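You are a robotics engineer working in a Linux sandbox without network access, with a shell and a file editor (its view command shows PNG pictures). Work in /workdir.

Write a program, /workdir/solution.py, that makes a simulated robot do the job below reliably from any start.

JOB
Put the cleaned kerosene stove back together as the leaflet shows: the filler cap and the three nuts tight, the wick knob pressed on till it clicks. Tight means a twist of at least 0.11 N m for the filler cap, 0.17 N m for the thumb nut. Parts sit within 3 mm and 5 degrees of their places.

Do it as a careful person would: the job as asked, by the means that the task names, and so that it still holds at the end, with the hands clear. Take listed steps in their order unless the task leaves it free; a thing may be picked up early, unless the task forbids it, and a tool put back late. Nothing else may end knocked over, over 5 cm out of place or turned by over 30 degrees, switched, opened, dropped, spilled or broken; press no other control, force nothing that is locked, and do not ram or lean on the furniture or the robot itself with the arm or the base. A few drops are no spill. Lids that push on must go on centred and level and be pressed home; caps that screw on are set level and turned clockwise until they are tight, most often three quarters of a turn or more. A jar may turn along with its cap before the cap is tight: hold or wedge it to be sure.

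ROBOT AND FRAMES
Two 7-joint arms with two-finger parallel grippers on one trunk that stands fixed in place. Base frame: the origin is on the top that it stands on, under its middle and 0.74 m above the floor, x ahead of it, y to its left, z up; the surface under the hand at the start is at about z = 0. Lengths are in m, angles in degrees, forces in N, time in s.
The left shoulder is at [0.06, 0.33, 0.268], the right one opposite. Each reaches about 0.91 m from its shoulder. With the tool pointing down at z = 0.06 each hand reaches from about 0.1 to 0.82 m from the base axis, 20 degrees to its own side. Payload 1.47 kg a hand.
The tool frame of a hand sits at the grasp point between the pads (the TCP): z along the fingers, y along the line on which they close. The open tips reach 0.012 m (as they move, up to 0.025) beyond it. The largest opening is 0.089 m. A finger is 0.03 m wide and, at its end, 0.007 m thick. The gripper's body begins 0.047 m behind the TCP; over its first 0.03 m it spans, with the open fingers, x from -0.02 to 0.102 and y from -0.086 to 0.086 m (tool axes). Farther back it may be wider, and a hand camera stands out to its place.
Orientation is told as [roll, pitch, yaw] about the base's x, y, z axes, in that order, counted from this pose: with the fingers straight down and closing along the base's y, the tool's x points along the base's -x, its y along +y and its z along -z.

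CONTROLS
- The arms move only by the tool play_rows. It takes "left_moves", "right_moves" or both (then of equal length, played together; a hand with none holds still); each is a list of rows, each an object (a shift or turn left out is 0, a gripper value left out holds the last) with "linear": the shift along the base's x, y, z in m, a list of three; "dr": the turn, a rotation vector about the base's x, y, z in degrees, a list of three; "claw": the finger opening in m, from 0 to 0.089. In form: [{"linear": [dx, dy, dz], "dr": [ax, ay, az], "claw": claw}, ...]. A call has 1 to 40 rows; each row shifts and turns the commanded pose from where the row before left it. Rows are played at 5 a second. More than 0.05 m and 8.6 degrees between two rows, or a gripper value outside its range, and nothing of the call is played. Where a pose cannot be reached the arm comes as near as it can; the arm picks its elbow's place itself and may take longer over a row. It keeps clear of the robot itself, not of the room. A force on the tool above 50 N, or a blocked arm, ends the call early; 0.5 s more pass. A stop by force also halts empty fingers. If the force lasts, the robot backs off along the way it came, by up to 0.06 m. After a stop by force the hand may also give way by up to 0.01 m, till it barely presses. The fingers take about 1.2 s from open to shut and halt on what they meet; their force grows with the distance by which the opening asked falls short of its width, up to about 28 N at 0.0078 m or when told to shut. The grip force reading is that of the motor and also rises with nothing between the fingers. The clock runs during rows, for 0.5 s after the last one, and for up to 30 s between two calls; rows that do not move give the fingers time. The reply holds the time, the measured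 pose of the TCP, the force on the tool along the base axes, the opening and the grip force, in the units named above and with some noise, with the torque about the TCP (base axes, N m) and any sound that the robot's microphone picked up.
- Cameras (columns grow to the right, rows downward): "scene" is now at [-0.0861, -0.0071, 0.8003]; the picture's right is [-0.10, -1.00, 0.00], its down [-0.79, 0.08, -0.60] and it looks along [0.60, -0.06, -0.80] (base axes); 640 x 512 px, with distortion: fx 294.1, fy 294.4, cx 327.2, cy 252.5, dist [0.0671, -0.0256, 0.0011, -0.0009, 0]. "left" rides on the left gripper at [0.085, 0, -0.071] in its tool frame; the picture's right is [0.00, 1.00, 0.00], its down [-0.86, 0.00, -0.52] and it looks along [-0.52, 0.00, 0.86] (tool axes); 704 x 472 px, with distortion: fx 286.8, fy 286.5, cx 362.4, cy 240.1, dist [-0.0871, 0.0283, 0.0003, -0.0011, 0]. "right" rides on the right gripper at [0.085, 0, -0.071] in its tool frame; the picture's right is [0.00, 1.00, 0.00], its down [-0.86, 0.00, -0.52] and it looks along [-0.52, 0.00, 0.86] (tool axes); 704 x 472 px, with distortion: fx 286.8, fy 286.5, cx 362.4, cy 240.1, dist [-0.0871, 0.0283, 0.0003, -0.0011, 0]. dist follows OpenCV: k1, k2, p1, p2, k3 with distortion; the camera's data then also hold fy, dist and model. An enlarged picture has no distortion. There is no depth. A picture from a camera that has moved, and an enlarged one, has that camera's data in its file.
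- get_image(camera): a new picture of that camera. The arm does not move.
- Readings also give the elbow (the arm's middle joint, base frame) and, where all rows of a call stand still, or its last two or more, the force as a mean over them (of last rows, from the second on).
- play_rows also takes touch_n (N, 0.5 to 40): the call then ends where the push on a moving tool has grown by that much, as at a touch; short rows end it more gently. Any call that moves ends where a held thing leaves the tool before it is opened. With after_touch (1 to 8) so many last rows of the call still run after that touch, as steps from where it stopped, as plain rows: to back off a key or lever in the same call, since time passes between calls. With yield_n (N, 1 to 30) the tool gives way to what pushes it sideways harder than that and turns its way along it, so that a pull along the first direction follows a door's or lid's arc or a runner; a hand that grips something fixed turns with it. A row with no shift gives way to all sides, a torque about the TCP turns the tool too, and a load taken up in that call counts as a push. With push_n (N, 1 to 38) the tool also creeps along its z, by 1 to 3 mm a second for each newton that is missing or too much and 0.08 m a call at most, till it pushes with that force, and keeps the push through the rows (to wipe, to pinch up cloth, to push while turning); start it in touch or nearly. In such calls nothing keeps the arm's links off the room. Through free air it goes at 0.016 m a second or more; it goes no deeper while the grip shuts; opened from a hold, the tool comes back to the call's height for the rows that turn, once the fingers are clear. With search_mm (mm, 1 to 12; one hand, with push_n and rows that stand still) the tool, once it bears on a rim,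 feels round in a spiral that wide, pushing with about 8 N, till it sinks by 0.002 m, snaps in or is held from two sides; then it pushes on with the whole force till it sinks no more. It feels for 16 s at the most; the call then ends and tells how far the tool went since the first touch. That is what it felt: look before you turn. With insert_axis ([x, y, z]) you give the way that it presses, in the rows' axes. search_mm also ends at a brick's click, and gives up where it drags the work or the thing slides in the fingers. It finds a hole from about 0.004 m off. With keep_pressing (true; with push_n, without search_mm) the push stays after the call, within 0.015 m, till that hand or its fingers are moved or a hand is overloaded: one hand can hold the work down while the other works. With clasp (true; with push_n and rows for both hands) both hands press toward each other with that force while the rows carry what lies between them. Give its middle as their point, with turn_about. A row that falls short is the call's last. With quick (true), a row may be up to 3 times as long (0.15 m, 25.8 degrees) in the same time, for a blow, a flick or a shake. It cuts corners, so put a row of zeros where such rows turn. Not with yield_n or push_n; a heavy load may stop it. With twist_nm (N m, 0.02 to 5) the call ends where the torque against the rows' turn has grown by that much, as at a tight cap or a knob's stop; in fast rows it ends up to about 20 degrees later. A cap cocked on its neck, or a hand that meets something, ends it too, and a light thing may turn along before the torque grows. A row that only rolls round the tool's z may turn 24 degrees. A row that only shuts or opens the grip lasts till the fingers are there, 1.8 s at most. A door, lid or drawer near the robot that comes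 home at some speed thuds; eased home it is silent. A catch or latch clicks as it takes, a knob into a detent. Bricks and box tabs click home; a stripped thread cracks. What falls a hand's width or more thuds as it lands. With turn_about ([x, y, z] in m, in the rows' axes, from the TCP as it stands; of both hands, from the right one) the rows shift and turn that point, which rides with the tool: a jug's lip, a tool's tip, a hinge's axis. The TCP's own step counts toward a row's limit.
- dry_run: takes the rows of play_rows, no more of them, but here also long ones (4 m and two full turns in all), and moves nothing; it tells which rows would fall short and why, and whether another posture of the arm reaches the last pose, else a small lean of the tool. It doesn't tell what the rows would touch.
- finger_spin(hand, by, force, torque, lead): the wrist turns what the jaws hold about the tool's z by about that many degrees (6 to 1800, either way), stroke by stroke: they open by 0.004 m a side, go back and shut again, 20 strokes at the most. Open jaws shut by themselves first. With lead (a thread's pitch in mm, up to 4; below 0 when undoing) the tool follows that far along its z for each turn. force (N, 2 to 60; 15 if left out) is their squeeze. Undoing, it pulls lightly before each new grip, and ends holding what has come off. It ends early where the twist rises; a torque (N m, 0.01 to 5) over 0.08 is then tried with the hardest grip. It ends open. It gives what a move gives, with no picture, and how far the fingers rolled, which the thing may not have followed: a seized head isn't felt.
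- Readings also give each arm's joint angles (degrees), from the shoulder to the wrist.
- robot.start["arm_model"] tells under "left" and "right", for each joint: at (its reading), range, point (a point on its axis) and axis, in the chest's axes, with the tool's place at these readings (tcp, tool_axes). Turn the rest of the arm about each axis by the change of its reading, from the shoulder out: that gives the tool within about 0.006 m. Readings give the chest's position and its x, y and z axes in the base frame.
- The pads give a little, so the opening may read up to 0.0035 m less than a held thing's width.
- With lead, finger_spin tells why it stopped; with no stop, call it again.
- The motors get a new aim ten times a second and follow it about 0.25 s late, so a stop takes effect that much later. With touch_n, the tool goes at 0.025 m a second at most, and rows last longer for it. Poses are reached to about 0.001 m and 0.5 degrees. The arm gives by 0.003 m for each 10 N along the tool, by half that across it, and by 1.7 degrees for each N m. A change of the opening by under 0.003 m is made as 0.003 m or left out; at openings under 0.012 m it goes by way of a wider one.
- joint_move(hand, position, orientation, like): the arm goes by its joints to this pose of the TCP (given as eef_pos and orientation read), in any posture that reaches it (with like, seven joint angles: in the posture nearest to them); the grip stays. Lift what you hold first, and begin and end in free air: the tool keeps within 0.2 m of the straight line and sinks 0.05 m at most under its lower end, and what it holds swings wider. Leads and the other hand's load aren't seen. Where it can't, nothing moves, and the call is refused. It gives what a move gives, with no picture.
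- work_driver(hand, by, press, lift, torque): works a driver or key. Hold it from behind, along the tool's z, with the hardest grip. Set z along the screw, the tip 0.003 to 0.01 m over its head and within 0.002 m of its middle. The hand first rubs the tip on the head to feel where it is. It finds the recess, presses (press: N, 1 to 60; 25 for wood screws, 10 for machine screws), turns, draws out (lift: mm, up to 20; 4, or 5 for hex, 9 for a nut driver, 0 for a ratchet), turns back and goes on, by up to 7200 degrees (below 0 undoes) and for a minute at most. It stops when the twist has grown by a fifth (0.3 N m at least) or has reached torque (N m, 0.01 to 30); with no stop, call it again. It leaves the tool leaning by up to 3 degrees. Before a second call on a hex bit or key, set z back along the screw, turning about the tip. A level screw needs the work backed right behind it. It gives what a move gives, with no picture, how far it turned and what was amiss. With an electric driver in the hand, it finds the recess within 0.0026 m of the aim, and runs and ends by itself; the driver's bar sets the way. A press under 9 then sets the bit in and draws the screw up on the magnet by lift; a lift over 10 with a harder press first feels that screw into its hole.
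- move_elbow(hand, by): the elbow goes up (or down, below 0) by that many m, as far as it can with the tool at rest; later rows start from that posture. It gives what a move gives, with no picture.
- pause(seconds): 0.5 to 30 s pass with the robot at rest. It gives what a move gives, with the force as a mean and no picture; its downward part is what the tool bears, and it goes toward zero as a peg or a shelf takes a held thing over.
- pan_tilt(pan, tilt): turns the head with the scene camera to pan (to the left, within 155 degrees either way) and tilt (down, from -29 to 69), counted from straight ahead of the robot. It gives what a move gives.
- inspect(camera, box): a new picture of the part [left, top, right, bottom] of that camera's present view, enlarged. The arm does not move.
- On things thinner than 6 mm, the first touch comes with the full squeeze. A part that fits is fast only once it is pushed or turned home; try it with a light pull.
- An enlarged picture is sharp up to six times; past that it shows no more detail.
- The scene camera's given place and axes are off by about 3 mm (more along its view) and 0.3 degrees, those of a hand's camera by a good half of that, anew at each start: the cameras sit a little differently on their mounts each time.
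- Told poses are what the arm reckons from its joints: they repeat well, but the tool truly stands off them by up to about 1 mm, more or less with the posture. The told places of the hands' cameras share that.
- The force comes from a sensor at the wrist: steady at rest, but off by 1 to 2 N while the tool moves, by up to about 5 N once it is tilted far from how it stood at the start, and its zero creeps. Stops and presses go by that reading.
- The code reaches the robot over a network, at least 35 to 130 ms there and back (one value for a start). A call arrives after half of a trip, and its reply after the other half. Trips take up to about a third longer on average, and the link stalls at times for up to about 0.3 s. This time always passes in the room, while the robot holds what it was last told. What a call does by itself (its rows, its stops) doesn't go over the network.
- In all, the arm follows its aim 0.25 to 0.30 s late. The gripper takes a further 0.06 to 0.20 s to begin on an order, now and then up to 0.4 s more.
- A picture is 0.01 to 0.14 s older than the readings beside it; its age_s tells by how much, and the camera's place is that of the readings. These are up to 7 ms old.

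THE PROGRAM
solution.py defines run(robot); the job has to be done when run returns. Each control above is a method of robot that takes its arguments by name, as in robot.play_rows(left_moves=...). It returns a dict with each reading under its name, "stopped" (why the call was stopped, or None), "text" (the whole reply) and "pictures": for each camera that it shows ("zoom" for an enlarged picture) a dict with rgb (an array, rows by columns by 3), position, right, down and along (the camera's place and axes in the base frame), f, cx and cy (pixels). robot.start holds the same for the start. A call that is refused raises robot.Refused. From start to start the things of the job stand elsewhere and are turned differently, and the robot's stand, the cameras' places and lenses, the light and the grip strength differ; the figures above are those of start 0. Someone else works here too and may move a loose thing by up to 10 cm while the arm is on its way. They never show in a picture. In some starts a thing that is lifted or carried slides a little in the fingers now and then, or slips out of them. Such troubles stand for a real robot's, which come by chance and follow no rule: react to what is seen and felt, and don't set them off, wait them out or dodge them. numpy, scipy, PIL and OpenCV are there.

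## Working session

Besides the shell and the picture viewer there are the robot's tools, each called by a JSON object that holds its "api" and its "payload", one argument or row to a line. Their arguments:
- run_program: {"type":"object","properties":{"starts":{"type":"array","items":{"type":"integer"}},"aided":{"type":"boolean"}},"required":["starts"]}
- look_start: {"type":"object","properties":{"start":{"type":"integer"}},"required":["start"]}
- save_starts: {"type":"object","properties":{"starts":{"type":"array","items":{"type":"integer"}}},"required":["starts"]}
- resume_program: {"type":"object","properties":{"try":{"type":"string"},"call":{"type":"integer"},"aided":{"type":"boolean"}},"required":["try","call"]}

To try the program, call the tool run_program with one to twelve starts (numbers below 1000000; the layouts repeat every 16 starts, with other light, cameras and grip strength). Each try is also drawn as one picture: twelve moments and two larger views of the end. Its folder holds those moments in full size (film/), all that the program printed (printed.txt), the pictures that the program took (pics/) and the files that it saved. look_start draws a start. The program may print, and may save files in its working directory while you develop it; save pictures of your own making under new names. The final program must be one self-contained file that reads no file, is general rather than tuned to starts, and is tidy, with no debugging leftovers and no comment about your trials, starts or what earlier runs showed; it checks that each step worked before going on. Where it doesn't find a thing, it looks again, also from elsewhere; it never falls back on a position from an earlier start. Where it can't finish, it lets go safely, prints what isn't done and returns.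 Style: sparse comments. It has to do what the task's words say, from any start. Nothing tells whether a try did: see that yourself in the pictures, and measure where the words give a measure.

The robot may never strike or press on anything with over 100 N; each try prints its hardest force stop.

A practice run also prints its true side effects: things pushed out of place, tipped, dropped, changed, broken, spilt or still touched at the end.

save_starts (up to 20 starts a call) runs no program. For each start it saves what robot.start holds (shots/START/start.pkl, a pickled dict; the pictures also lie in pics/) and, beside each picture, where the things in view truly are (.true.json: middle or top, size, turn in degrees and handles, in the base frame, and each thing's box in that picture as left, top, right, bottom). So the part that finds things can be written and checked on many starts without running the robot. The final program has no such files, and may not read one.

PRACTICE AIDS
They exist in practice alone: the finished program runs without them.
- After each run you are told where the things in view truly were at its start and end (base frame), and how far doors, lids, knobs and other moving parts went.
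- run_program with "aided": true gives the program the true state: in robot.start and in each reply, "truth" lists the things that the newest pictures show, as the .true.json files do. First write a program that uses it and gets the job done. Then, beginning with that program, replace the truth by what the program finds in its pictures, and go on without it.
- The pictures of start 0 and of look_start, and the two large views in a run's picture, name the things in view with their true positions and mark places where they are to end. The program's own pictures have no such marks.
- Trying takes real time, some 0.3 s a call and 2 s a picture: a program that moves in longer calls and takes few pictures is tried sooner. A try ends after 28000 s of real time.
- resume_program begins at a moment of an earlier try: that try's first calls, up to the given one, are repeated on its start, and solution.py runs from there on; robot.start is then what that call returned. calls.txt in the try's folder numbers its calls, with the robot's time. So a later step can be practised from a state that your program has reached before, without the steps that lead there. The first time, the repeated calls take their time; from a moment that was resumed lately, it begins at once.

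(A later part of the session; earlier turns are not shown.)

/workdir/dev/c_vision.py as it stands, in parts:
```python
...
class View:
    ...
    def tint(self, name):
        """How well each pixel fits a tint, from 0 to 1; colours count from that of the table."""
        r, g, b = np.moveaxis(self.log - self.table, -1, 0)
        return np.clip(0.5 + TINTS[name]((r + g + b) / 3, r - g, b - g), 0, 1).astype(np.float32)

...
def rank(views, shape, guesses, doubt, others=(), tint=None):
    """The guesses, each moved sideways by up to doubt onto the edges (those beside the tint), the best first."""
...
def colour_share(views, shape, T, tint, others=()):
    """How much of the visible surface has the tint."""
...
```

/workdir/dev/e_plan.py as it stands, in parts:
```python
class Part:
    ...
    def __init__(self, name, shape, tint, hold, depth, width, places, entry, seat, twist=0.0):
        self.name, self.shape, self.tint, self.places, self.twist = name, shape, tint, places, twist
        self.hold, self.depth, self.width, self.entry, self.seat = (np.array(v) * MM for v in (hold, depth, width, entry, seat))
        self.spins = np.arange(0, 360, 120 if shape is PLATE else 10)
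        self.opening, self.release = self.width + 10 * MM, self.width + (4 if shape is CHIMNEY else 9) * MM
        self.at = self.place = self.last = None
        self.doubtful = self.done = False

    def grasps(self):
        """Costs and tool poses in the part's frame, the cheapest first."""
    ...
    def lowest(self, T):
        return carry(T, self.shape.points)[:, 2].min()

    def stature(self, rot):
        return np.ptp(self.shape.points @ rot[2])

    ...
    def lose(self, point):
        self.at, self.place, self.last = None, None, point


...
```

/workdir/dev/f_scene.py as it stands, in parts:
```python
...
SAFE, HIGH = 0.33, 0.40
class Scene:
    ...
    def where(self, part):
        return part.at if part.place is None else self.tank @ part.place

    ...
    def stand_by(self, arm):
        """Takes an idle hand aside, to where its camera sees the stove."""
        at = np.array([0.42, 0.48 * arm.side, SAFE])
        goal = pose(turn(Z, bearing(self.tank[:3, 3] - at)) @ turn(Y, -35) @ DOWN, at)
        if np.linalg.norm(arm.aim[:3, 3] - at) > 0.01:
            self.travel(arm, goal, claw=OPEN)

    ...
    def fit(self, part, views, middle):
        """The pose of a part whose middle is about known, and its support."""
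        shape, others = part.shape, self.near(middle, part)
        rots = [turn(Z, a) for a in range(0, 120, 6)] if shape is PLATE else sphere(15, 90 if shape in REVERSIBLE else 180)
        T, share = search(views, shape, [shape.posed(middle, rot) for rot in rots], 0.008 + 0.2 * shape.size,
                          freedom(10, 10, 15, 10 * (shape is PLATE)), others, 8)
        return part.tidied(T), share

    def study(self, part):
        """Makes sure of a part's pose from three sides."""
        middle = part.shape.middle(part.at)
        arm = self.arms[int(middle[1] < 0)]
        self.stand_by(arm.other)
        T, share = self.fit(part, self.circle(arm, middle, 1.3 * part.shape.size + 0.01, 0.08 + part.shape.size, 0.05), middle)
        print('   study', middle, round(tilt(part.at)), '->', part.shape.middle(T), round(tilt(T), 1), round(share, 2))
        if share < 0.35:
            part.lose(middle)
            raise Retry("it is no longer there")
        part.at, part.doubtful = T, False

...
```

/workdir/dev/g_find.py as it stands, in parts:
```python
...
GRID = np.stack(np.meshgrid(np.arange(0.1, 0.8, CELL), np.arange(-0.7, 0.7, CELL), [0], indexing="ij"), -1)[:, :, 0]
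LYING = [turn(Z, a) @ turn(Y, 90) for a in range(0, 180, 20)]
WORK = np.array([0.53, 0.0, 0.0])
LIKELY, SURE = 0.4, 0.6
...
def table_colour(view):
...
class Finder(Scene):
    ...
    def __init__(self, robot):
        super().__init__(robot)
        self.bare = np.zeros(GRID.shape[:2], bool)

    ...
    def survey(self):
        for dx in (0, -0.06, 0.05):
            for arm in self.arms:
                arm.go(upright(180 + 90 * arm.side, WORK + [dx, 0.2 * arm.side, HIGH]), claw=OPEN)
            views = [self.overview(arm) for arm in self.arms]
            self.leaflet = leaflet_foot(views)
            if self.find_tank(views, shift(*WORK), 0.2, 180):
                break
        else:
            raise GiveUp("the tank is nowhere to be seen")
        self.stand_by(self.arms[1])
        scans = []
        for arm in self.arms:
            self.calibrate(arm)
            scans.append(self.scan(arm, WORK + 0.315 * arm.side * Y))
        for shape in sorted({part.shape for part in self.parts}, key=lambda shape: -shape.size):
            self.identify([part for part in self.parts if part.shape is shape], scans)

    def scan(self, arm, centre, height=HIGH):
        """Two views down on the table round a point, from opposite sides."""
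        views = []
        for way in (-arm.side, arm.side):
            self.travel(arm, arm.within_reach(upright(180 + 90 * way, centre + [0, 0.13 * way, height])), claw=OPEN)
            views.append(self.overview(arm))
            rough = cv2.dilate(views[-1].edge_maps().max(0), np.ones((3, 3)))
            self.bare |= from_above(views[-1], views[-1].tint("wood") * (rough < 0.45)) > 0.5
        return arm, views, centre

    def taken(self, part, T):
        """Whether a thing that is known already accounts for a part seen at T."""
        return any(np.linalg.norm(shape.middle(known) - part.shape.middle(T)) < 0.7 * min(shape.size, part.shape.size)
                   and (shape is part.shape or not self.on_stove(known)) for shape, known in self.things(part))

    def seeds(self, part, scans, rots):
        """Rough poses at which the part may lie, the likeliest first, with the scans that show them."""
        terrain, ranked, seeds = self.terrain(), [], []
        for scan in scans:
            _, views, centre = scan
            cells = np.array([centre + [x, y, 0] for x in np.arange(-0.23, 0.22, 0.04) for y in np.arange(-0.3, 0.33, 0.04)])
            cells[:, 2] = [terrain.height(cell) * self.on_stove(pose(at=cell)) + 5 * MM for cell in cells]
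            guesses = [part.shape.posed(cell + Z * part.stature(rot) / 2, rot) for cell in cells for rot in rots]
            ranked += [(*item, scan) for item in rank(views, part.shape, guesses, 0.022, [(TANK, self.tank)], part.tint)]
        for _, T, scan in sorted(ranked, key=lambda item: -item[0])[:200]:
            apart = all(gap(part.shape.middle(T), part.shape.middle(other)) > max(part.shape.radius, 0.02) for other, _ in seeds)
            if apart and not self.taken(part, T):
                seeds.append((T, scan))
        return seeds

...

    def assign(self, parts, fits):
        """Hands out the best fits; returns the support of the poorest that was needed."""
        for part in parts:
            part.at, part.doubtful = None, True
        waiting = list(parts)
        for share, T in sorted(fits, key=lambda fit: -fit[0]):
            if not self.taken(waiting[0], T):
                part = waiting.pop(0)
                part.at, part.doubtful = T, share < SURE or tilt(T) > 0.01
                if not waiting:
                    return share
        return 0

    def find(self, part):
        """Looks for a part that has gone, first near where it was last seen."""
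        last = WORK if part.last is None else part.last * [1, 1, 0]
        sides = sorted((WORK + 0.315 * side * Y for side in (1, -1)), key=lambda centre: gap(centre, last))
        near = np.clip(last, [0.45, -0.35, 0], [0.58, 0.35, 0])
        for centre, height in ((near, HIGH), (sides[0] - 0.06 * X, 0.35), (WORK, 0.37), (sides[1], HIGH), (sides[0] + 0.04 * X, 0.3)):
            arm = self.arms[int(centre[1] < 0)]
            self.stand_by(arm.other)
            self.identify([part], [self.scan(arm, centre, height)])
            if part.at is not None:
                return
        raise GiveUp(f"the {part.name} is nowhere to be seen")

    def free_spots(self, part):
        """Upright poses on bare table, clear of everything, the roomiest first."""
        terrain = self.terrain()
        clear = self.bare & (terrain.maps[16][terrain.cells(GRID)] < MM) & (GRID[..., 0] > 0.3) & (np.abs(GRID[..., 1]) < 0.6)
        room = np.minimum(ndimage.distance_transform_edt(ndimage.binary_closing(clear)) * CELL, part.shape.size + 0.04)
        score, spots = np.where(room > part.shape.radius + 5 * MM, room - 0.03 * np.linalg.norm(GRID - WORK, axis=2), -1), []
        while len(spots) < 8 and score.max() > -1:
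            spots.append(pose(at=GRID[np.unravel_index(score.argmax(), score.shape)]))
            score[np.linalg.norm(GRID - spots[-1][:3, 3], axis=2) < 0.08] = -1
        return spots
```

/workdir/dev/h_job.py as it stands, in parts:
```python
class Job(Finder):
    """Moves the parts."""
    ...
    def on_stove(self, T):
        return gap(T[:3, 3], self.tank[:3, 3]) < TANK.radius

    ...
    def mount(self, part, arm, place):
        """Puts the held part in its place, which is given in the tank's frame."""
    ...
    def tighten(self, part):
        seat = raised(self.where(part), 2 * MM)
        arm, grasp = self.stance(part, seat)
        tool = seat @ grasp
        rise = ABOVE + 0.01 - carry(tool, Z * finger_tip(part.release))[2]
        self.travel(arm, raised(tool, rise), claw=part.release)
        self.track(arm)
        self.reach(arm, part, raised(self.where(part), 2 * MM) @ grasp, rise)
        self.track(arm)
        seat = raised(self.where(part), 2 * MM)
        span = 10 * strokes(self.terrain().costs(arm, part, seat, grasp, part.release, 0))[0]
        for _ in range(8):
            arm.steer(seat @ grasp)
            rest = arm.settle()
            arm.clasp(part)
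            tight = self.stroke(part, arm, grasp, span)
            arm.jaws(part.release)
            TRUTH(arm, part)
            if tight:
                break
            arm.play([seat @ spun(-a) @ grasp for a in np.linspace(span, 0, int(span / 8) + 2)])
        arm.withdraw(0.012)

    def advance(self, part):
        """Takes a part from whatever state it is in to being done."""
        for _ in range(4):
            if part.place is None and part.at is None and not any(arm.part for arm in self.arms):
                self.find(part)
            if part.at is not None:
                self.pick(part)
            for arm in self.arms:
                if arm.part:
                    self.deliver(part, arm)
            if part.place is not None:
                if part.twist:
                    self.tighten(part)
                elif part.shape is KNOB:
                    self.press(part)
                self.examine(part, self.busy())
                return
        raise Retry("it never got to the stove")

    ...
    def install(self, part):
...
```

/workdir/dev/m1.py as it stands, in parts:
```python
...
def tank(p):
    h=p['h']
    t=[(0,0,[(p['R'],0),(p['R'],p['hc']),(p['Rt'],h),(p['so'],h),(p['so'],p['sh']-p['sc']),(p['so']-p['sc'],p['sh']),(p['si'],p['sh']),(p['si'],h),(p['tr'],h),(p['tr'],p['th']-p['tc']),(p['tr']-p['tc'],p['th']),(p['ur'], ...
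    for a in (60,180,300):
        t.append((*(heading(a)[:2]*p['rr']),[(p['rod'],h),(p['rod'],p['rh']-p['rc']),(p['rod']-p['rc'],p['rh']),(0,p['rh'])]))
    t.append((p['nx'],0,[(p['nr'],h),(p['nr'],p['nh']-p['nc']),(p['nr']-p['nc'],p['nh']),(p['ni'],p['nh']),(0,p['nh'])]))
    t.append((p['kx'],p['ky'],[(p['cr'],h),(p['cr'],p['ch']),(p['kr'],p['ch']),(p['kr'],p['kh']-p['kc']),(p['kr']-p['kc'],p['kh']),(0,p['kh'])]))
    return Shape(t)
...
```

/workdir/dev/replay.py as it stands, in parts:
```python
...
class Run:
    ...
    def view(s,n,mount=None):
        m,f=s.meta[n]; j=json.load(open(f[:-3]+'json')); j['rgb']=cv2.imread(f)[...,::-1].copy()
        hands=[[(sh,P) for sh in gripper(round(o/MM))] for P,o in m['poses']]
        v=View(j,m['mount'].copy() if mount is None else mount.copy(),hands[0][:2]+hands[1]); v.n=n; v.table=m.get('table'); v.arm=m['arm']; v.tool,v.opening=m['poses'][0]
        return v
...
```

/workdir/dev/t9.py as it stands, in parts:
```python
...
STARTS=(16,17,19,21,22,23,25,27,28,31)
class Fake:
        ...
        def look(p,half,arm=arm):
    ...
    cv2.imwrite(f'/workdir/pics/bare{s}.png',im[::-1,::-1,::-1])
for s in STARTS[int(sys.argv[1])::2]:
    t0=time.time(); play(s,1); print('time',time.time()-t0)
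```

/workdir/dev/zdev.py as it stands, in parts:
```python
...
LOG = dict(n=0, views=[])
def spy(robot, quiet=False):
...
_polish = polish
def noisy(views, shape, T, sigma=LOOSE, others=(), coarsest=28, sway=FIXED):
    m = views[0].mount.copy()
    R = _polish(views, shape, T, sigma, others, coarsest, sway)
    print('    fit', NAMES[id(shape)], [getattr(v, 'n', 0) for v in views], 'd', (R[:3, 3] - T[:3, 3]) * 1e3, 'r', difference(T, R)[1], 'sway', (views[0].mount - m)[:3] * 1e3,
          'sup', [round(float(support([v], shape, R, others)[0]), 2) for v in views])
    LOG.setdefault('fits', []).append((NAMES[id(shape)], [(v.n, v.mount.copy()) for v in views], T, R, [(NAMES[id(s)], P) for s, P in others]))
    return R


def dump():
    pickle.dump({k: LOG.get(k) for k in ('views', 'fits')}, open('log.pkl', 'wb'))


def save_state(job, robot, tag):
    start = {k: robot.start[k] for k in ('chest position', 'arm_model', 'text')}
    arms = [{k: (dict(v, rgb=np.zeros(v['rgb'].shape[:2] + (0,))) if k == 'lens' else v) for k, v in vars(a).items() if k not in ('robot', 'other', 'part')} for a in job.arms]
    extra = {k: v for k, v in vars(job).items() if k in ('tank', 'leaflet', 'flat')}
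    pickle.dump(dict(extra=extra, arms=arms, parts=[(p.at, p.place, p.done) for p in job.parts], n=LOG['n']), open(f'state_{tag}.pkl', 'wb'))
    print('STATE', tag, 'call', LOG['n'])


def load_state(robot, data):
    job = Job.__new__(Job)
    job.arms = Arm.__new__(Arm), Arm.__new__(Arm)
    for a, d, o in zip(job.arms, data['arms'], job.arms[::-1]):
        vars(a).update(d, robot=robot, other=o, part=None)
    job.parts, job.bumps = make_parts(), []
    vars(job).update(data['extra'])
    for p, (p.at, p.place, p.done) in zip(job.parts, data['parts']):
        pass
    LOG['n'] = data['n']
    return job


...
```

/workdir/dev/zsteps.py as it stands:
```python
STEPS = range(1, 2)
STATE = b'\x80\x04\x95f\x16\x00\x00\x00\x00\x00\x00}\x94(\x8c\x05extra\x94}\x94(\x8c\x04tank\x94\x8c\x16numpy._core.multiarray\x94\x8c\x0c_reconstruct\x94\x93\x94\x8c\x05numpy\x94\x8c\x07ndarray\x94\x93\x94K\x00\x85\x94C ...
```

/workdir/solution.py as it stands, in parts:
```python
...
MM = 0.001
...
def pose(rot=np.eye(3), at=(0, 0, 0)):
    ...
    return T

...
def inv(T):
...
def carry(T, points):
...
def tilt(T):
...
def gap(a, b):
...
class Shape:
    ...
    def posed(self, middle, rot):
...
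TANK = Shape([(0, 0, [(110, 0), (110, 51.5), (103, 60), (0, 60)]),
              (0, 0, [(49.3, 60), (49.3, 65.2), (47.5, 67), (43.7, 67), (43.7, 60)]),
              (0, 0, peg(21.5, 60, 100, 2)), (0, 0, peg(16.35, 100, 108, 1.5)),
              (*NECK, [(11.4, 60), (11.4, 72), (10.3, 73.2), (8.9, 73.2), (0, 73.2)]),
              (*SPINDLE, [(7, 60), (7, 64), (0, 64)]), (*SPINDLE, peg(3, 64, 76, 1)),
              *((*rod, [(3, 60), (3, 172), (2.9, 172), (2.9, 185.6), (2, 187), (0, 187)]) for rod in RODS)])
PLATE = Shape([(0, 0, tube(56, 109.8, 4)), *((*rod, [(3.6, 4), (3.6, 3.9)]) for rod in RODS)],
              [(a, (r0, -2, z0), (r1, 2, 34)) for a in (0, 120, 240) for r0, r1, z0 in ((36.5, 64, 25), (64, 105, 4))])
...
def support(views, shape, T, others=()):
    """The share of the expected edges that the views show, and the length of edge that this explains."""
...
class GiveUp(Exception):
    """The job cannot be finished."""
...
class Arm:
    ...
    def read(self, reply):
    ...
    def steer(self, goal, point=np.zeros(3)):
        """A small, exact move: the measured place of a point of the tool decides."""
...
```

```bash
cd /workdir/dev; awk '/find_tank/{n++} n==1' o0 | cut -c1-150; echo; awk '/find_tank/{n++} n==4' o1 | cut -c1-150 | grep -E "post|nut|RES"; awk '/find_tank/{n++} n==5' o1 | grep inner| cut -c1-150
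```

```text
   find_tank [ 0.4463  0.0127 -0.    ] 0.9736734420941812 0.7637739975111232
leaflet [-4.  4.] 0
   cand top plate [0.4666 0.2855 0.023 ] -> [0.4683 0.2867 0.0353] 0 0.81 0.78
   cand chimney [ 0.4124 -0.4704  0.0564] -> [ 0.4152 -0.4658  0.0593] 8 0.78 0.83
   cand spacer post [ 0.5956 -0.3747  0.0655] -> [ 0.5942 -0.3759  0.064 ] 0 0.84 0.74
   cand spacer post [ 0.5958 -0.3073  0.0648] -> [ 0.5946 -0.3054  0.0644] 0 0.87 0.71
   cand spacer post [0.2949 0.0284 0.0915] -> [0.2908 0.028  0.0731] 8 0.56 0.61
   cand spacer post [ 0.5954 -0.2366  0.0667] -> [ 0.595  -0.2364  0.0647] 0 0.74 0.78
   cand outer flame tube [ 0.368  -0.2619  0.0433] -> [ 0.3674 -0.2619  0.0427] 0 0.72 0.79
   cand inner flame tube [ 0.5154 -0.1713  0.0293] -> [ 0.512  -0.1731  0.0172] 173 0.43 0.51
   cand inner flame tube [0.4483 0.6111 0.0375] -> [0.4692 0.6124 0.0499] 121 0.43 0.5
   cand inner flame tube [0.452  0.5881 0.0569] -> [0.4508 0.5942 0.0708] 120 0.4 0.61
   cand inner flame tube [ 0.6461 -0.4621 -0.0085] -> [ 0.6509 -0.4658  0.0165] 95 0.54 0.69
   cand inner flame tube [0.5433 0.2892 0.0016] -> [0.5563 0.2792 0.025 ] 23 0.54 0.51
   cand inner flame tube [ 0.4596 -0.0104  0.0788] -> [ 0.4451 -0.0125  0.0822] 103 0.64 0.38
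   cand wick guide [ 0.5164 -0.307   0.0272] -> [ 0.5158 -0.3061  0.028 ] 0 0.8 0.61
   cand wick ring [ 0.5152 -0.1755  0.0248] -> [ 0.5147 -0.1759  0.0299] 16 0.76 0.88
   cand filler cap [0.6072 0.1492 0.0095] -> [0.607  0.1492 0.0119] 21 0.76 0.87
   cand wick knob [0.6329 0.3956 0.0184] -> [0.633  0.3965 0.0175] 0 0.82 0.89
   cand thumb nut [0.6201 0.1997 0.0152] -> [0.6205 0.1994 0.0149] 0 0.89 0.85
   cand thumb nut [0.6519 0.2535 0.0058] -> [0.6515 0.2536 0.0104] 42 0.84 0.7
   cand thumb nut [0.5617 0.4378 0.0103] -> [0.5625 0.4373 0.0096] 12 0.83 0.6
RESULT 16 ['inner flame tube e[-211.  452.   61.] t103/87', 'thumb nut e[0. 1. 1.] t12/17']
time 99.36455798149109

   cand spacer post [0.3116 0.0262 0.0955] -> [0.3191 0.0312 0.0968] 4 0.47 0.99
   cand spacer post [ 0.6585 -0.1739  0.0669] -> [ 0.6585 -0.1738  0.0648] 0 0.8 0.66
   cand spacer post [ 0.3033 -0.032   0.1023] -> [ 0.3126 -0.0398  0.1257] 66 0.52 0.91
   cand spacer post [ 0.6699 -0.2423  0.0671] -> [ 0.6677 -0.2414  0.0645] 0 0.6 0.6
   cand spacer post [0.3043 0.0457 0.0817] -> [0.2828 0.0548 0.0712] 84 0.59 0.6
   cand spacer post [ 0.3274 -0.0437  0.0819] -> [ 0.3323 -0.0375  0.0832] 13 0.51 0.83
   cand spacer post [0.4883 0.22   0.0083] -> [0.5014 0.2214 0.0095] 86 0.46 0.95
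   cand spacer post [0.467  0.2202 0.008 ] -> [0.4658 0.2191 0.0063] 90 0.65 0.95
   cand spacer post [0.5285 0.4693 0.0073] -> [0.5246 0.4718 0.0041] 90 0.54 0.95
   cand spacer post [0.5285 0.2203 0.0087] -> [0.5179 0.2271 0.0178] 77 0.39 0.95
   cand spacer post [0.5026 0.4694 0.0136] -> [0.5167 0.4718 0.0038] 90 0.52 0.95
   cand spacer post [0.5935 0.4708 0.0062] -> [0.6029 0.4884 0.0092] 90 0.47 0.22
   cand thumb nut [0.6303 0.4907 0.0104] -> [0.6291 0.4891 0.0094] 16 0.81 0.8
   cand thumb nut [0.6729 0.2887 0.0136] -> [0.6721 0.2882 0.0148] 0 0.87 0.55
   cand thumb nut [0.5356 0.4893 0.0087] -> [0.5362 0.4882 0.0091] 16 0.8 0.29
   cand thumb nut [ 0.5466 -0.0102  0.0787] -> [ 0.5473 -0.0045  0.0792] 135 0.71 0.29
   cand thumb nut [ 0.5951 -0.1746  0.0078] -> [ 0.6013 -0.1698  0.0012] 88 0.4 0.09
   cand thumb nut [0.5467 0.0226 0.0757] -> [0.5463 0.0206 0.0803] 136 0.65 0.24
   cand thumb nut [ 0.5694 -0.1854  0.0456] -> [ 0.5594 -0.1839  0.0426] 102 0.56 0.22
   cand thumb nut [ 0.6222 -0.1819  0.035 ] -> [ 0.6132 -0.1763  0.0384] 105 0.58 0.33
   cand thumb nut [0.6262 0.4814 0.0167] -> [0.629  0.4892 0.0095] 15 0.79 0.82
   cand thumb nut [ 0.6332 -0.1531  0.0057] -> [ 0.6194 -0.1605  0.0205] 104 0.29 0.02
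   cand thumb nut [ 0.5672 -0.146   0.0073] -> [ 0.5765 -0.1531  0.0101] 91 0.58 0.03
   cand thumb nut [ 0.5466 -0.0127  0.0809] -> [ 0.5458 -0.0073  0.0768] 163 0.66 0.28
RESULT 27 ['spacer post e[-194.  393.  -58.] t90/0', 'thumb nut e[ -59. -465.   23.] t105/0']
   cand inner flame tube [ 0.5752 -0.5093  0.0279] -> [ 0.5765 -0.511   0.0132] 179 0.46 0.61
   cand inner flame tube [0.4735 0.5786 0.0424] -> [0.4733 0.587  0.0502] 154 0.47 0.53
   cand inner flame tube [0.4851 0.6122 0.0136] -> [0.4718 0.6245 0.0191] 102 0.59 0.44
   cand inner flame tube [0.3345 0.1517 0.0343] -> [0.3339 0.1611 0.0388] 150 0.39 0.38
   cand inner flame tube [ 0.5147 -0.0664  0.1607] -> [ 0.5109 -0.0745  0.1691] 95 0.6 0.55
   cand inner flame tube [0.3007 0.0625 0.0182] -> [0.3044 0.0637 0.0226] 136 0.55 0.38
   cand inner flame tube [0.4043 0.6107 0.0166] -> [0.4003 0.6171 0.0275] 125 0.55 0.62
   cand inner flame tube [0.5215 0.0013 0.1076] -> [ 0.5044 -0.0058  0.1022] 109 0.72 0.43
RESULT 31 ['inner flame tube e[ 13. 530.  81.] t109/87']
```

```bash
cd /workdir/dev; python3 - <<'E'
import cv2,glob,numpy as np
ims=[cv2.imread(f) for f in sorted(glob.glob('/workdir/pics/bare*.png'))]
ims+= [ims[0]*0]*2
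cv2.imwrite('/workdir/pics/a.png',np.vstack([np.hstack(ims[i:i+4]) for i in (0,4,8)]))
E
```

```text
(no output)
```

View /workdir/pics/a.png

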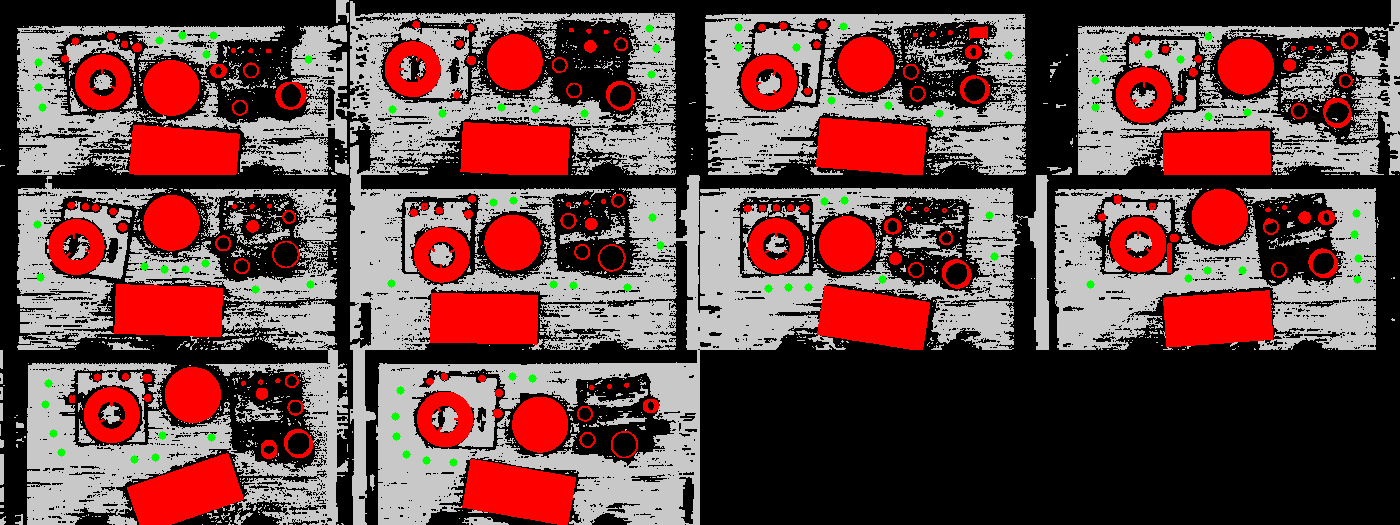

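```bash
cd /workdir/dev; cat > ed.py <<'E'
def sub(f,a,b,n=1):
    s=open(f).read(); assert a in s,(f,a); open(f,'w').write(s.replace(a,b,n))
def between(f,a,b,new):
    s=open(f).read(); i=s.index(a); j=s.index(b,i) if b else len(s); open(f,'w').write(s[:i]+new+s[j:])
E
python3 - <<'E'
from ed import *
sub('g_find.py','(rough < 0.45)','(rough < 0.62)')
between('g_find.py','    def seeds(','    def assign(','''    def possible(self, part, point):
        """Whether a part can be at a point: on the table, or on the stove if it was lost over it."""
        if self.on_stove(pose(at=point)):
            return part.last is not None and gap(part.last, self.tank[:3, 3]) < 0.2
        x, y, _ = carry(inv(self.leaflet), point)
        return (x > 0 or abs(y) > 0.21) and cv2.pointPolygonTest(self.top, tuple(point[:2]), True) > -0.02

    def seeds(self, part, scans, rots):
        """Rough poses at which the part may lie, the likeliest first, with the scans that show them."""
        terrain, ranked, seeds = self.terrain(), [], []
        for scan in scans:
            _, views, centre = scan
            cells = [centre + [x, y, 0] for x in np.arange(-0.23, 0.22, 0.04) for y in np.arange(-0.3, 0.33, 0.04)]
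            cells = [cell + Z * terrain.height(cell) * self.on_stove(pose(at=cell)) for cell in cells if self.possible(part, cell)]
            guesses = [part.shape.posed(cell + Z * (part.stature(rot) / 2 + 5 * MM), rot) for cell in cells for rot in rots]
            if guesses:
                ranked += [(*item, scan) for item in rank(views, part.shape, guesses, 0.024, [(TANK, self.tank)], part.tint)]
        for _, T, scan in sorted(ranked, key=lambda item: -item[0])[:200]:
            middle = part.shape.middle(T)
            apart = all(gap(middle, part.shape.middle(other)) > max(part.shape.radius, 0.02) for other, _ in seeds)
            if apart and self.possible(part, middle) and not self.taken(part, T):
                seeds.append((T, scan))
        return seeds

    def identify(self, parts, scans):
        """Gives parts of one kind the best of the poses that an enlarged picture bears out."""
        part, fits = parts[0], []
        for rots in ([np.eye(3)], LYING)[:1 if part.shape is PLATE else 2]:
            for seed, (arm, views, _) in self.seeds(part, scans, rots)[:len(parts) + 4]:
                middle = part.shape.middle(seed)
                views, others = [arm.look(middle, 1.5 * part.shape.size + 0.015), views[0]], self.near(middle, part)
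                T, share = self.fit(part, views, middle)
                share = min(share, support(views[:1], part.shape, T, others)[0] + 0.1)
                tinted = colour_share(views, part.shape, T, part.tint, others)
                print('   cand', part.name, views[0].n, middle, '->', part.shape.middle(T), round(tilt(T)), round(share, 2), round(tinted, 2), round(part.lowest(T), 3))
                share -= max(0.45 - tinted, 0) + 0.2 * any(gap(part.shape.middle(T), ghost) < 0.02 for ghost in part.ghosts)
                if share > LIKELY and -0.012 < part.lowest(T) < 0.03 + 0.18 * self.on_stove(T):
                    fits.append((share, T))
                if self.assign(parts, fits) > SURE:
                    return

''')
sub('g_find.py','''        return arm, views, centre
''','''        labels, _ = ndimage.label(ndimage.binary_opening(self.bare))
        self.top = cv2.convexHull(GRID[labels == np.bincount(labels[labels > 0]).argmax()][:, :2].astype(np.float32))
        return arm, views, centre
''')
sub('g_find.py','self.bare = np.zeros(GRID.shape[:2], bool)','self.bare, self.top = np.zeros(GRID.shape[:2], bool), None')
sub('g_find.py','''if part.shape is shape], scans)
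''','''if part.shape is shape], scans)
        for part in self.parts:
            self.find(part)
''')
between('g_find.py','    def find(self','    def free_spots','''    def find(self, part):
        """Looks for a part whose place is not known, first near where it was last seen."""
        last = WORK if part.last is None else part.last * [1, 1, 0]
        sides = sorted((WORK + 0.315 * side * Y for side in (1, -1)), key=lambda centre: gap(centre, last))
        near = np.clip(last, [0.45, -0.35, 0], [0.58, 0.35, 0])
        for centre, height in ((near, HIGH), (sides[0] - 0.06 * X, 0.35), (WORK, 0.37), (sides[1], 0.35), (sides[0] + 0.04 * X, 0.3)):
            if part.at is None:
                arm = self.arms[int(centre[1] < 0)]
                self.stand_by(arm.other)
                self.identify([part], [self.scan(arm, centre, height)])
        return part.at is not None

''')
sub('e_plan.py','''        self.doubtful = self.done = False
''','''        self.doubtful = self.done = False
        self.ghosts = []
''')
sub('f_scene.py','''        if share < 0.35:
            part.lose(middle)''','''        if share < 0.35:
            part.ghosts.append(middle)
            part.lose(middle)''')
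sub('h_job.py','''            if part.place is None and part.at is None and not any(arm.part for arm in self.arms):
                self.find(part)
''','''            if part.place is None and not any(arm.part for arm in self.arms) and not self.find(part):
                raise GiveUp(f"the {part.name} is nowhere to be seen")
''')
sub('h_job.py','for _ in range(8):\n            arm.steer(seat','for _ in range(20):\n            arm.steer(seat')
sub('zdev.py',"('tank', 'leaflet', 'flat')","('tank', 'leaflet', 'bare', 'top')")
sub('zdev.py',"[(p.at, p.place, p.done) for p in job.parts]","[(p.at, p.place, p.done, p.doubtful, p.last) for p in job.parts]")
sub('zdev.py',"(p.at, p.place, p.done) in zip","(p.at, p.place, p.done, p.doubtful, p.last) in zip")
E
cat > zrun.py <<'E'


def report(job, robot, parts):
    r = robot.get_image(camera='scene')
    tr = r.get('truth') or []
    out = []
    for p in parts:
        T = job.where(p)
        ts = [t for t in tr if p.name in t['name']]
        if T is None or not ts:
            out.append(f'{p.name}: {"MISSING" if T is None else "unseen"}'); continue
        t = min(ts, key=lambda t: np.linalg.norm(p.shape.middle(T) - t['centre']))
        out.append(f"{p.name}: {((p.shape.middle(T) - t['centre']) * 1e3).round().astype(int)} t{tilt(T):.0f}/{t['tilt']}")
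    print('REPORT', '; '.join(out))


def run(robot):
    global polish
    robot = spy(robot)
    job = load_state(robot, pickle.loads(STATE)) if STATE else Job(robot)
    try:
        if not STATE:
            job.survey()
            report(job, robot, job.parts)
            save_state(job, robot, 0)
        polish = noisy
        for k in STEPS:
            print('==', k, job.parts[k].name, 't', LOG.get('last', {}).get('time_s'))
            job.install(job.parts[k])
            report(job, robot, [job.parts[k]])
            save_state(job, robot, k + 1)
        for arm in job.arms:
            job.stand_by(arm)
    except Exception:
        print(traceback.format_exc())
    dump()
    print('END', [p.name for p in job.parts if not p.done], '\n' * 60)
E
python3 - <<'E'
from ed import *
sub('zdev.py',"    print('    fit',","    if not QUIET: print('    fit',")
sub('zdev.py',"def dump():","""QUIET = []
_search = search
def search(*a, **k):
    QUIET.append(1)
    try:
        return _search(*a, **k)
    finally:
        QUIET.pop()


def dump():""")
sub('zdev.py',"""    m = views[0].mount.copy()
""","""    if QUIET: return _polish(views, shape, T, sigma, others, coarsest, sway)
    m = views[0].mount.copy()
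""")
sub('t9.py',"    for shape in sorted(","    labels, _ = ndimage.label(ndimage.binary_opening(job.bare)); job.top = cv2.convexHull(GRID[labels == np.bincount(labels[labels > 0]).argmax()][:, :2].astype(np.float32))\n    for shape in sorted(")
sub('t9.py',"<0.45))","<0.62))")
sub('t9.py',"for s in STARTS[int(sys.argv[1])::2]:","for s in map(int,sys.argv[1:]):")
E
python3 steps.py 0 14; ./build.sh zdev.py zrun.py zsteps.py; python3 -m pyflakes ../solution.py 2>/dev/null | head
export OMP_NUM_THREADS=1 OPENBLAS_NUM_THREADS=1; (timeout 560 python3 t9.py 16 31 > o0 2>&1 &) ; timeout 560 python3 t9.py 27 19 > o1 2>&1; sleep 5; grep -hv cand o0 o1; grep -h "cand inner" o0 o1 | cut -c1-130
```

```text
1495 ../solution.py
   find_tank [ 0.4463  0.0127 -0.    ] 0.9736734420941812 0.7637739975111232
leaflet [-4.  4.] 0
RESULT 16 ['inner flame tube e[-390.  279.   16.] t100/87', 'thumb nut e[0. 1. 1.] t12/17']
time 65.56748008728027
   find_tank [ 0.4997 -0.0628 -0.    ] -5.518185190952184 0.639040487708222
leaflet [-5. -5.] 0
RESULT 31 ['spacer post e[-239.  849.  -43.] t88/0']
time 109.39108848571777
   find_tank [ 0.6301  0.0189 -0.    ] -172.2816116872423 0.7110995292244408
leaflet [-6. -0.] 0
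RESULT 27 ['spacer post e[-180.  393.  -58.] t90/0']
time 119.1859941482544
   find_tank [0.5394 0.034  0.    ] -173.13423372903932 0.7214514299220607
RESULT 19 ['spacer post e[-341.  167.  -16.] t54/0']
time 64.32115983963013
   cand inner flame tube 13 [ 0.5154 -0.1713  0.0293] -> [ 0.512  -0.1731  0.0172] 173 0.33 0.51 -0.02
   cand inner flame tube 11 [0.4483 0.6111 0.0375] -> [0.4692 0.6124 0.0499] 121 0.17 0.5 0.012
   cand inner flame tube 11 [0.452  0.5881 0.0569] -> [0.4508 0.5942 0.0708] 120 0.18 0.61 0.033
   cand inner flame tube 15 [ 0.6467 -0.4616 -0.0114] -> [ 0.6511 -0.4607  0.0153] 99 0.51 0.63 -0.013
   cand inner flame tube 12 [ 0.2814 -0.1674  0.0391] -> [ 0.2664 -0.1859  0.0375] 100 0.6 0.95 0.009
   cand inner flame tube 13 [ 0.5752 -0.5093  0.0279] -> [ 0.5765 -0.511   0.0132] 179 0.46 0.61 -0.022
   cand inner flame tube 11 [0.4735 0.5786 0.0424] -> [0.4724 0.5795 0.0512] 164 0.38 0.57 0.011
   cand inner flame tube 12 [ 0.2954 -0.169   0.0322] -> [ 0.2852 -0.1599  0.0425] 100 0.5 0.89 0.014
   cand inner flame tube 18 [0.5514 0.3452 0.047 ] -> [0.5367 0.3508 0.0011] 91 0.49 0.92 -0.023
   cand inner flame tube 18 [0.4976 0.2751 0.0311] -> [0.4917 0.2598 0.0434] 92 0.42 0.71 0.019
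   cand inner flame tube 11 [0.5274 0.585  0.0393] -> [0.5288 0.5841 0.0393] 89 0.4 0.78 0.017
   cand inner flame tube 15 [ 0.4957 -0.5326  0.0182] -> [ 0.4942 -0.5363  0.0199] 86 0.64 0.63 -0.003
   cand inner flame tube 15 [ 0.6281 -0.3212  0.0394] -> [ 0.6279 -0.321   0.0401] 0 0.54 0.74 0.005
   cand inner flame tube 13 [ 0.6268 -0.419   0.021 ] -> [ 0.6228 -0.4085  0.0224] 171 0.34 0.51 -0.016
   cand inner flame tube 11 [0.474  0.6214 0.0461] -> [0.4694 0.64   0.0349] 15 0.1 0.7 -0.004
   cand inner flame tube 18 [0.3183 0.2233 0.0449] -> [0.2983 0.2108 0.0251] 164 0.41 0.58 -0.015
   cand inner flame tube 18 [0.5934 0.3553 0.0301] -> [0.5951 0.3474 0.0141] 87 0.47 0.87 -0.008
   cand inner flame tube 18 [0.5942 0.3457 0.0048] -> [0.5955 0.3471 0.0135] 86 0.45 0.88 -0.009
   cand inner flame tube 12 [ 0.3406 -0.1055  0.0709] -> [ 0.3366 -0.1035  0.0788] 152 0.47 0.92 0.037
   cand inner flame tube 18 [0.4495 0.3677 0.0033] -> [ 0.4369  0.3767 -0.0303] 102 0.38 0.84 -0.06
   cand inner flame tube 16 [ 0.4138 -0.1888  0.0191] -> [ 0.419  -0.1918  0.01  ] 101 0.28 0.01 -0.019
   cand inner flame tube 23 [0.6522 0.4564 0.0032] -> [0.6584 0.4598 0.0024] 75 0.4 0.77 -0.026
   cand inner flame tube 14 [ 0.5881 -0.4022  0.0244] -> [ 0.5909 -0.3906  0.0319] 175 0.47 0.57 -0.005
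   cand inner flame tube 12 [0.4718 0.6213 0.0462] -> [0.4701 0.6279 0.0382] 0 0.11 0.64 0.003
   cand inner flame tube 16 [ 0.6587 -0.4128  0.0267] -> [ 0.668  -0.4163  0.0238] 88 0.66 0.61 0.002
```

```bash
cd /workdir/dev; grep -hE "cand spacer|RESULT" o0 o1 | cut -c1-130 | tail -n +5; cat > t7.py <<'E'
exec(open('/workdir/dev/replay.py').read().split("if __name__")[0])
ims=[]
for s in (27,19,31):
    R=Run(f'016_start{s}'); W={t:R.view(n) for t,n in R.log['tags'][:6]}
    for k in (('right',0.185),('right',0.445)):
        v=W[k]; v.table=table_colour(v); ims.append(v.rgb[:,120:580]); 
    ims.append(np.dstack([(v.tint('pale')*255).astype(np.uint8)]*3)[:,120:580])
cv2.imwrite('/workdir/pics/a.png',np.vstack([np.hstack(ims[i:i+3])[:360] for i in (0,3,6)])[...,::-1])
E
python3 t7.py
```

```text
   cand spacer post 20 [ 0.6526 -0.3396  0.0655] -> [ 0.652  -0.339   0.0639] 0 0.8 0.76 0.008
   cand spacer post 19 [ 0.658  -0.4085  0.0656] -> [ 0.6576 -0.4089  0.0637] 0 0.77 0.74 0.008
   cand spacer post 21 [ 0.6465 -0.2695  0.0658] -> [ 0.6475 -0.2696  0.0641] 0 0.47 0.76 0.008
   cand spacer post 12 [ 0.3306 -0.05    0.0861] -> [ 0.3347 -0.0517  0.0949] 37 0.47 0.84 0.045
   cand spacer post 12 [ 0.3254 -0.0246  0.0557] -> [ 0.3212 -0.0159  0.0632] 82 0.5 0.81 0.047
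   cand spacer post 20 [ 0.6766 -0.3827  0.014 ] -> [ 0.6768 -0.3887 -0.0128] 0 0.8 0.94 -0.069
   cand spacer post 11 [0.3392 0.0308 0.1051] -> [0.3212 0.0319 0.105 ] 61 0.53 0.75 0.071
   cand spacer post 11 [0.4573 0.5773 0.0172] -> [0.4359 0.5931 0.0124] 79 0.44 0.21 -0.006
   cand spacer post 11 [0.4369 0.5781 0.0177] -> [0.4347 0.5773 0.023 ] 88 0.5 0.48 0.014
   cand spacer post 11 [0.3907 0.5781 0.0189] -> [0.4067 0.5777 0.0209] 88 0.72 0.51 0.011
RESULT 31 ['spacer post e[-239.  849.  -43.] t88/0']
   cand spacer post 21 [ 0.6593 -0.1744  0.064 ] -> [ 0.6585 -0.1738  0.0648] 0 0.8 0.66 0.009
   cand spacer post 21 [ 0.6696 -0.2425  0.0676] -> [ 0.6677 -0.2414  0.0645] 0 0.3 0.6 0.008
   cand spacer post 15 [ 0.6802 -0.313   0.0663] -> [ 0.6788 -0.312   0.0645] 0 0.71 0.67 0.009
   cand spacer post 12 [ 0.3374 -0.0446  0.0791] -> [ 0.3434 -0.0366  0.0474] 26 0.49 0.69 -0.007
   cand spacer post 21 [ 0.6661 -0.1553  0.045 ] -> [ 0.6629 -0.1624  0.0671] 13 0.54 0.63 0.011
   cand spacer post 12 [ 0.335  -0.1292  0.0639] -> [ 0.3381 -0.119   0.0274] 59 0.45 0.86 -0.008
   cand spacer post 11 [0.5156 0.0473 0.0721] -> [0.517  0.0517 0.0526] 49 0.58 0.37 0.01
   cand spacer post 22 [0.4798 0.2204 0.0077] -> [0.4798 0.2189 0.006 ] 90 0.54 0.96 -0.002
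   cand spacer post 25 [0.501  0.4705 0.0083] -> [0.5045 0.4718 0.0038] 90 0.45 0.95 -0.004
   cand spacer post 25 [0.5284 0.4709 0.0051] -> [0.5244 0.4718 0.0041] 90 0.47 0.95 -0.004
   cand spacer post 22 [0.5068 0.2348 0.0295] -> [0.515  0.2272 0.0177] 56 0.45 0.63 -0.02
   cand spacer post 22 [0.521  0.2201 0.0076] -> [0.5173 0.2282 0.0082] 89 0.41 0.44 -0.001
   cand spacer post 18 [0.467  0.4711 0.0048] -> [ 0.4676  0.4861 -0.013 ] 89 0.56 0.42 -0.022
   cand spacer post 25 [0.5749 0.4703 0.0104] -> [ 0.5795  0.4853 -0.0125] 87 0.38 0.56 -0.024
RESULT 27 ['spacer post e[-180.  393.  -58.] t90/0']
   cand spacer post 21 [ 0.6661 -0.3035  0.0668] -> [ 0.6665 -0.3034  0.064 ] 0 0.85 0.78 0.008
   cand spacer post 22 [ 0.6585 -0.1645  0.0643] -> [ 0.6581 -0.1642  0.0642] 0 0.79 0.77 0.008
   cand spacer post 22 [ 0.6614 -0.2342  0.0664] -> [ 0.6603 -0.2315  0.0639] 3 0.58 0.76 0.008
   cand spacer post 12 [0.3161 0.0214 0.0634] -> [0.3184 0.0044 0.0478] 54 0.66 0.92 0.009
RESULT 19 ['spacer post e[-341.  167.  -16.] t54/0']
```

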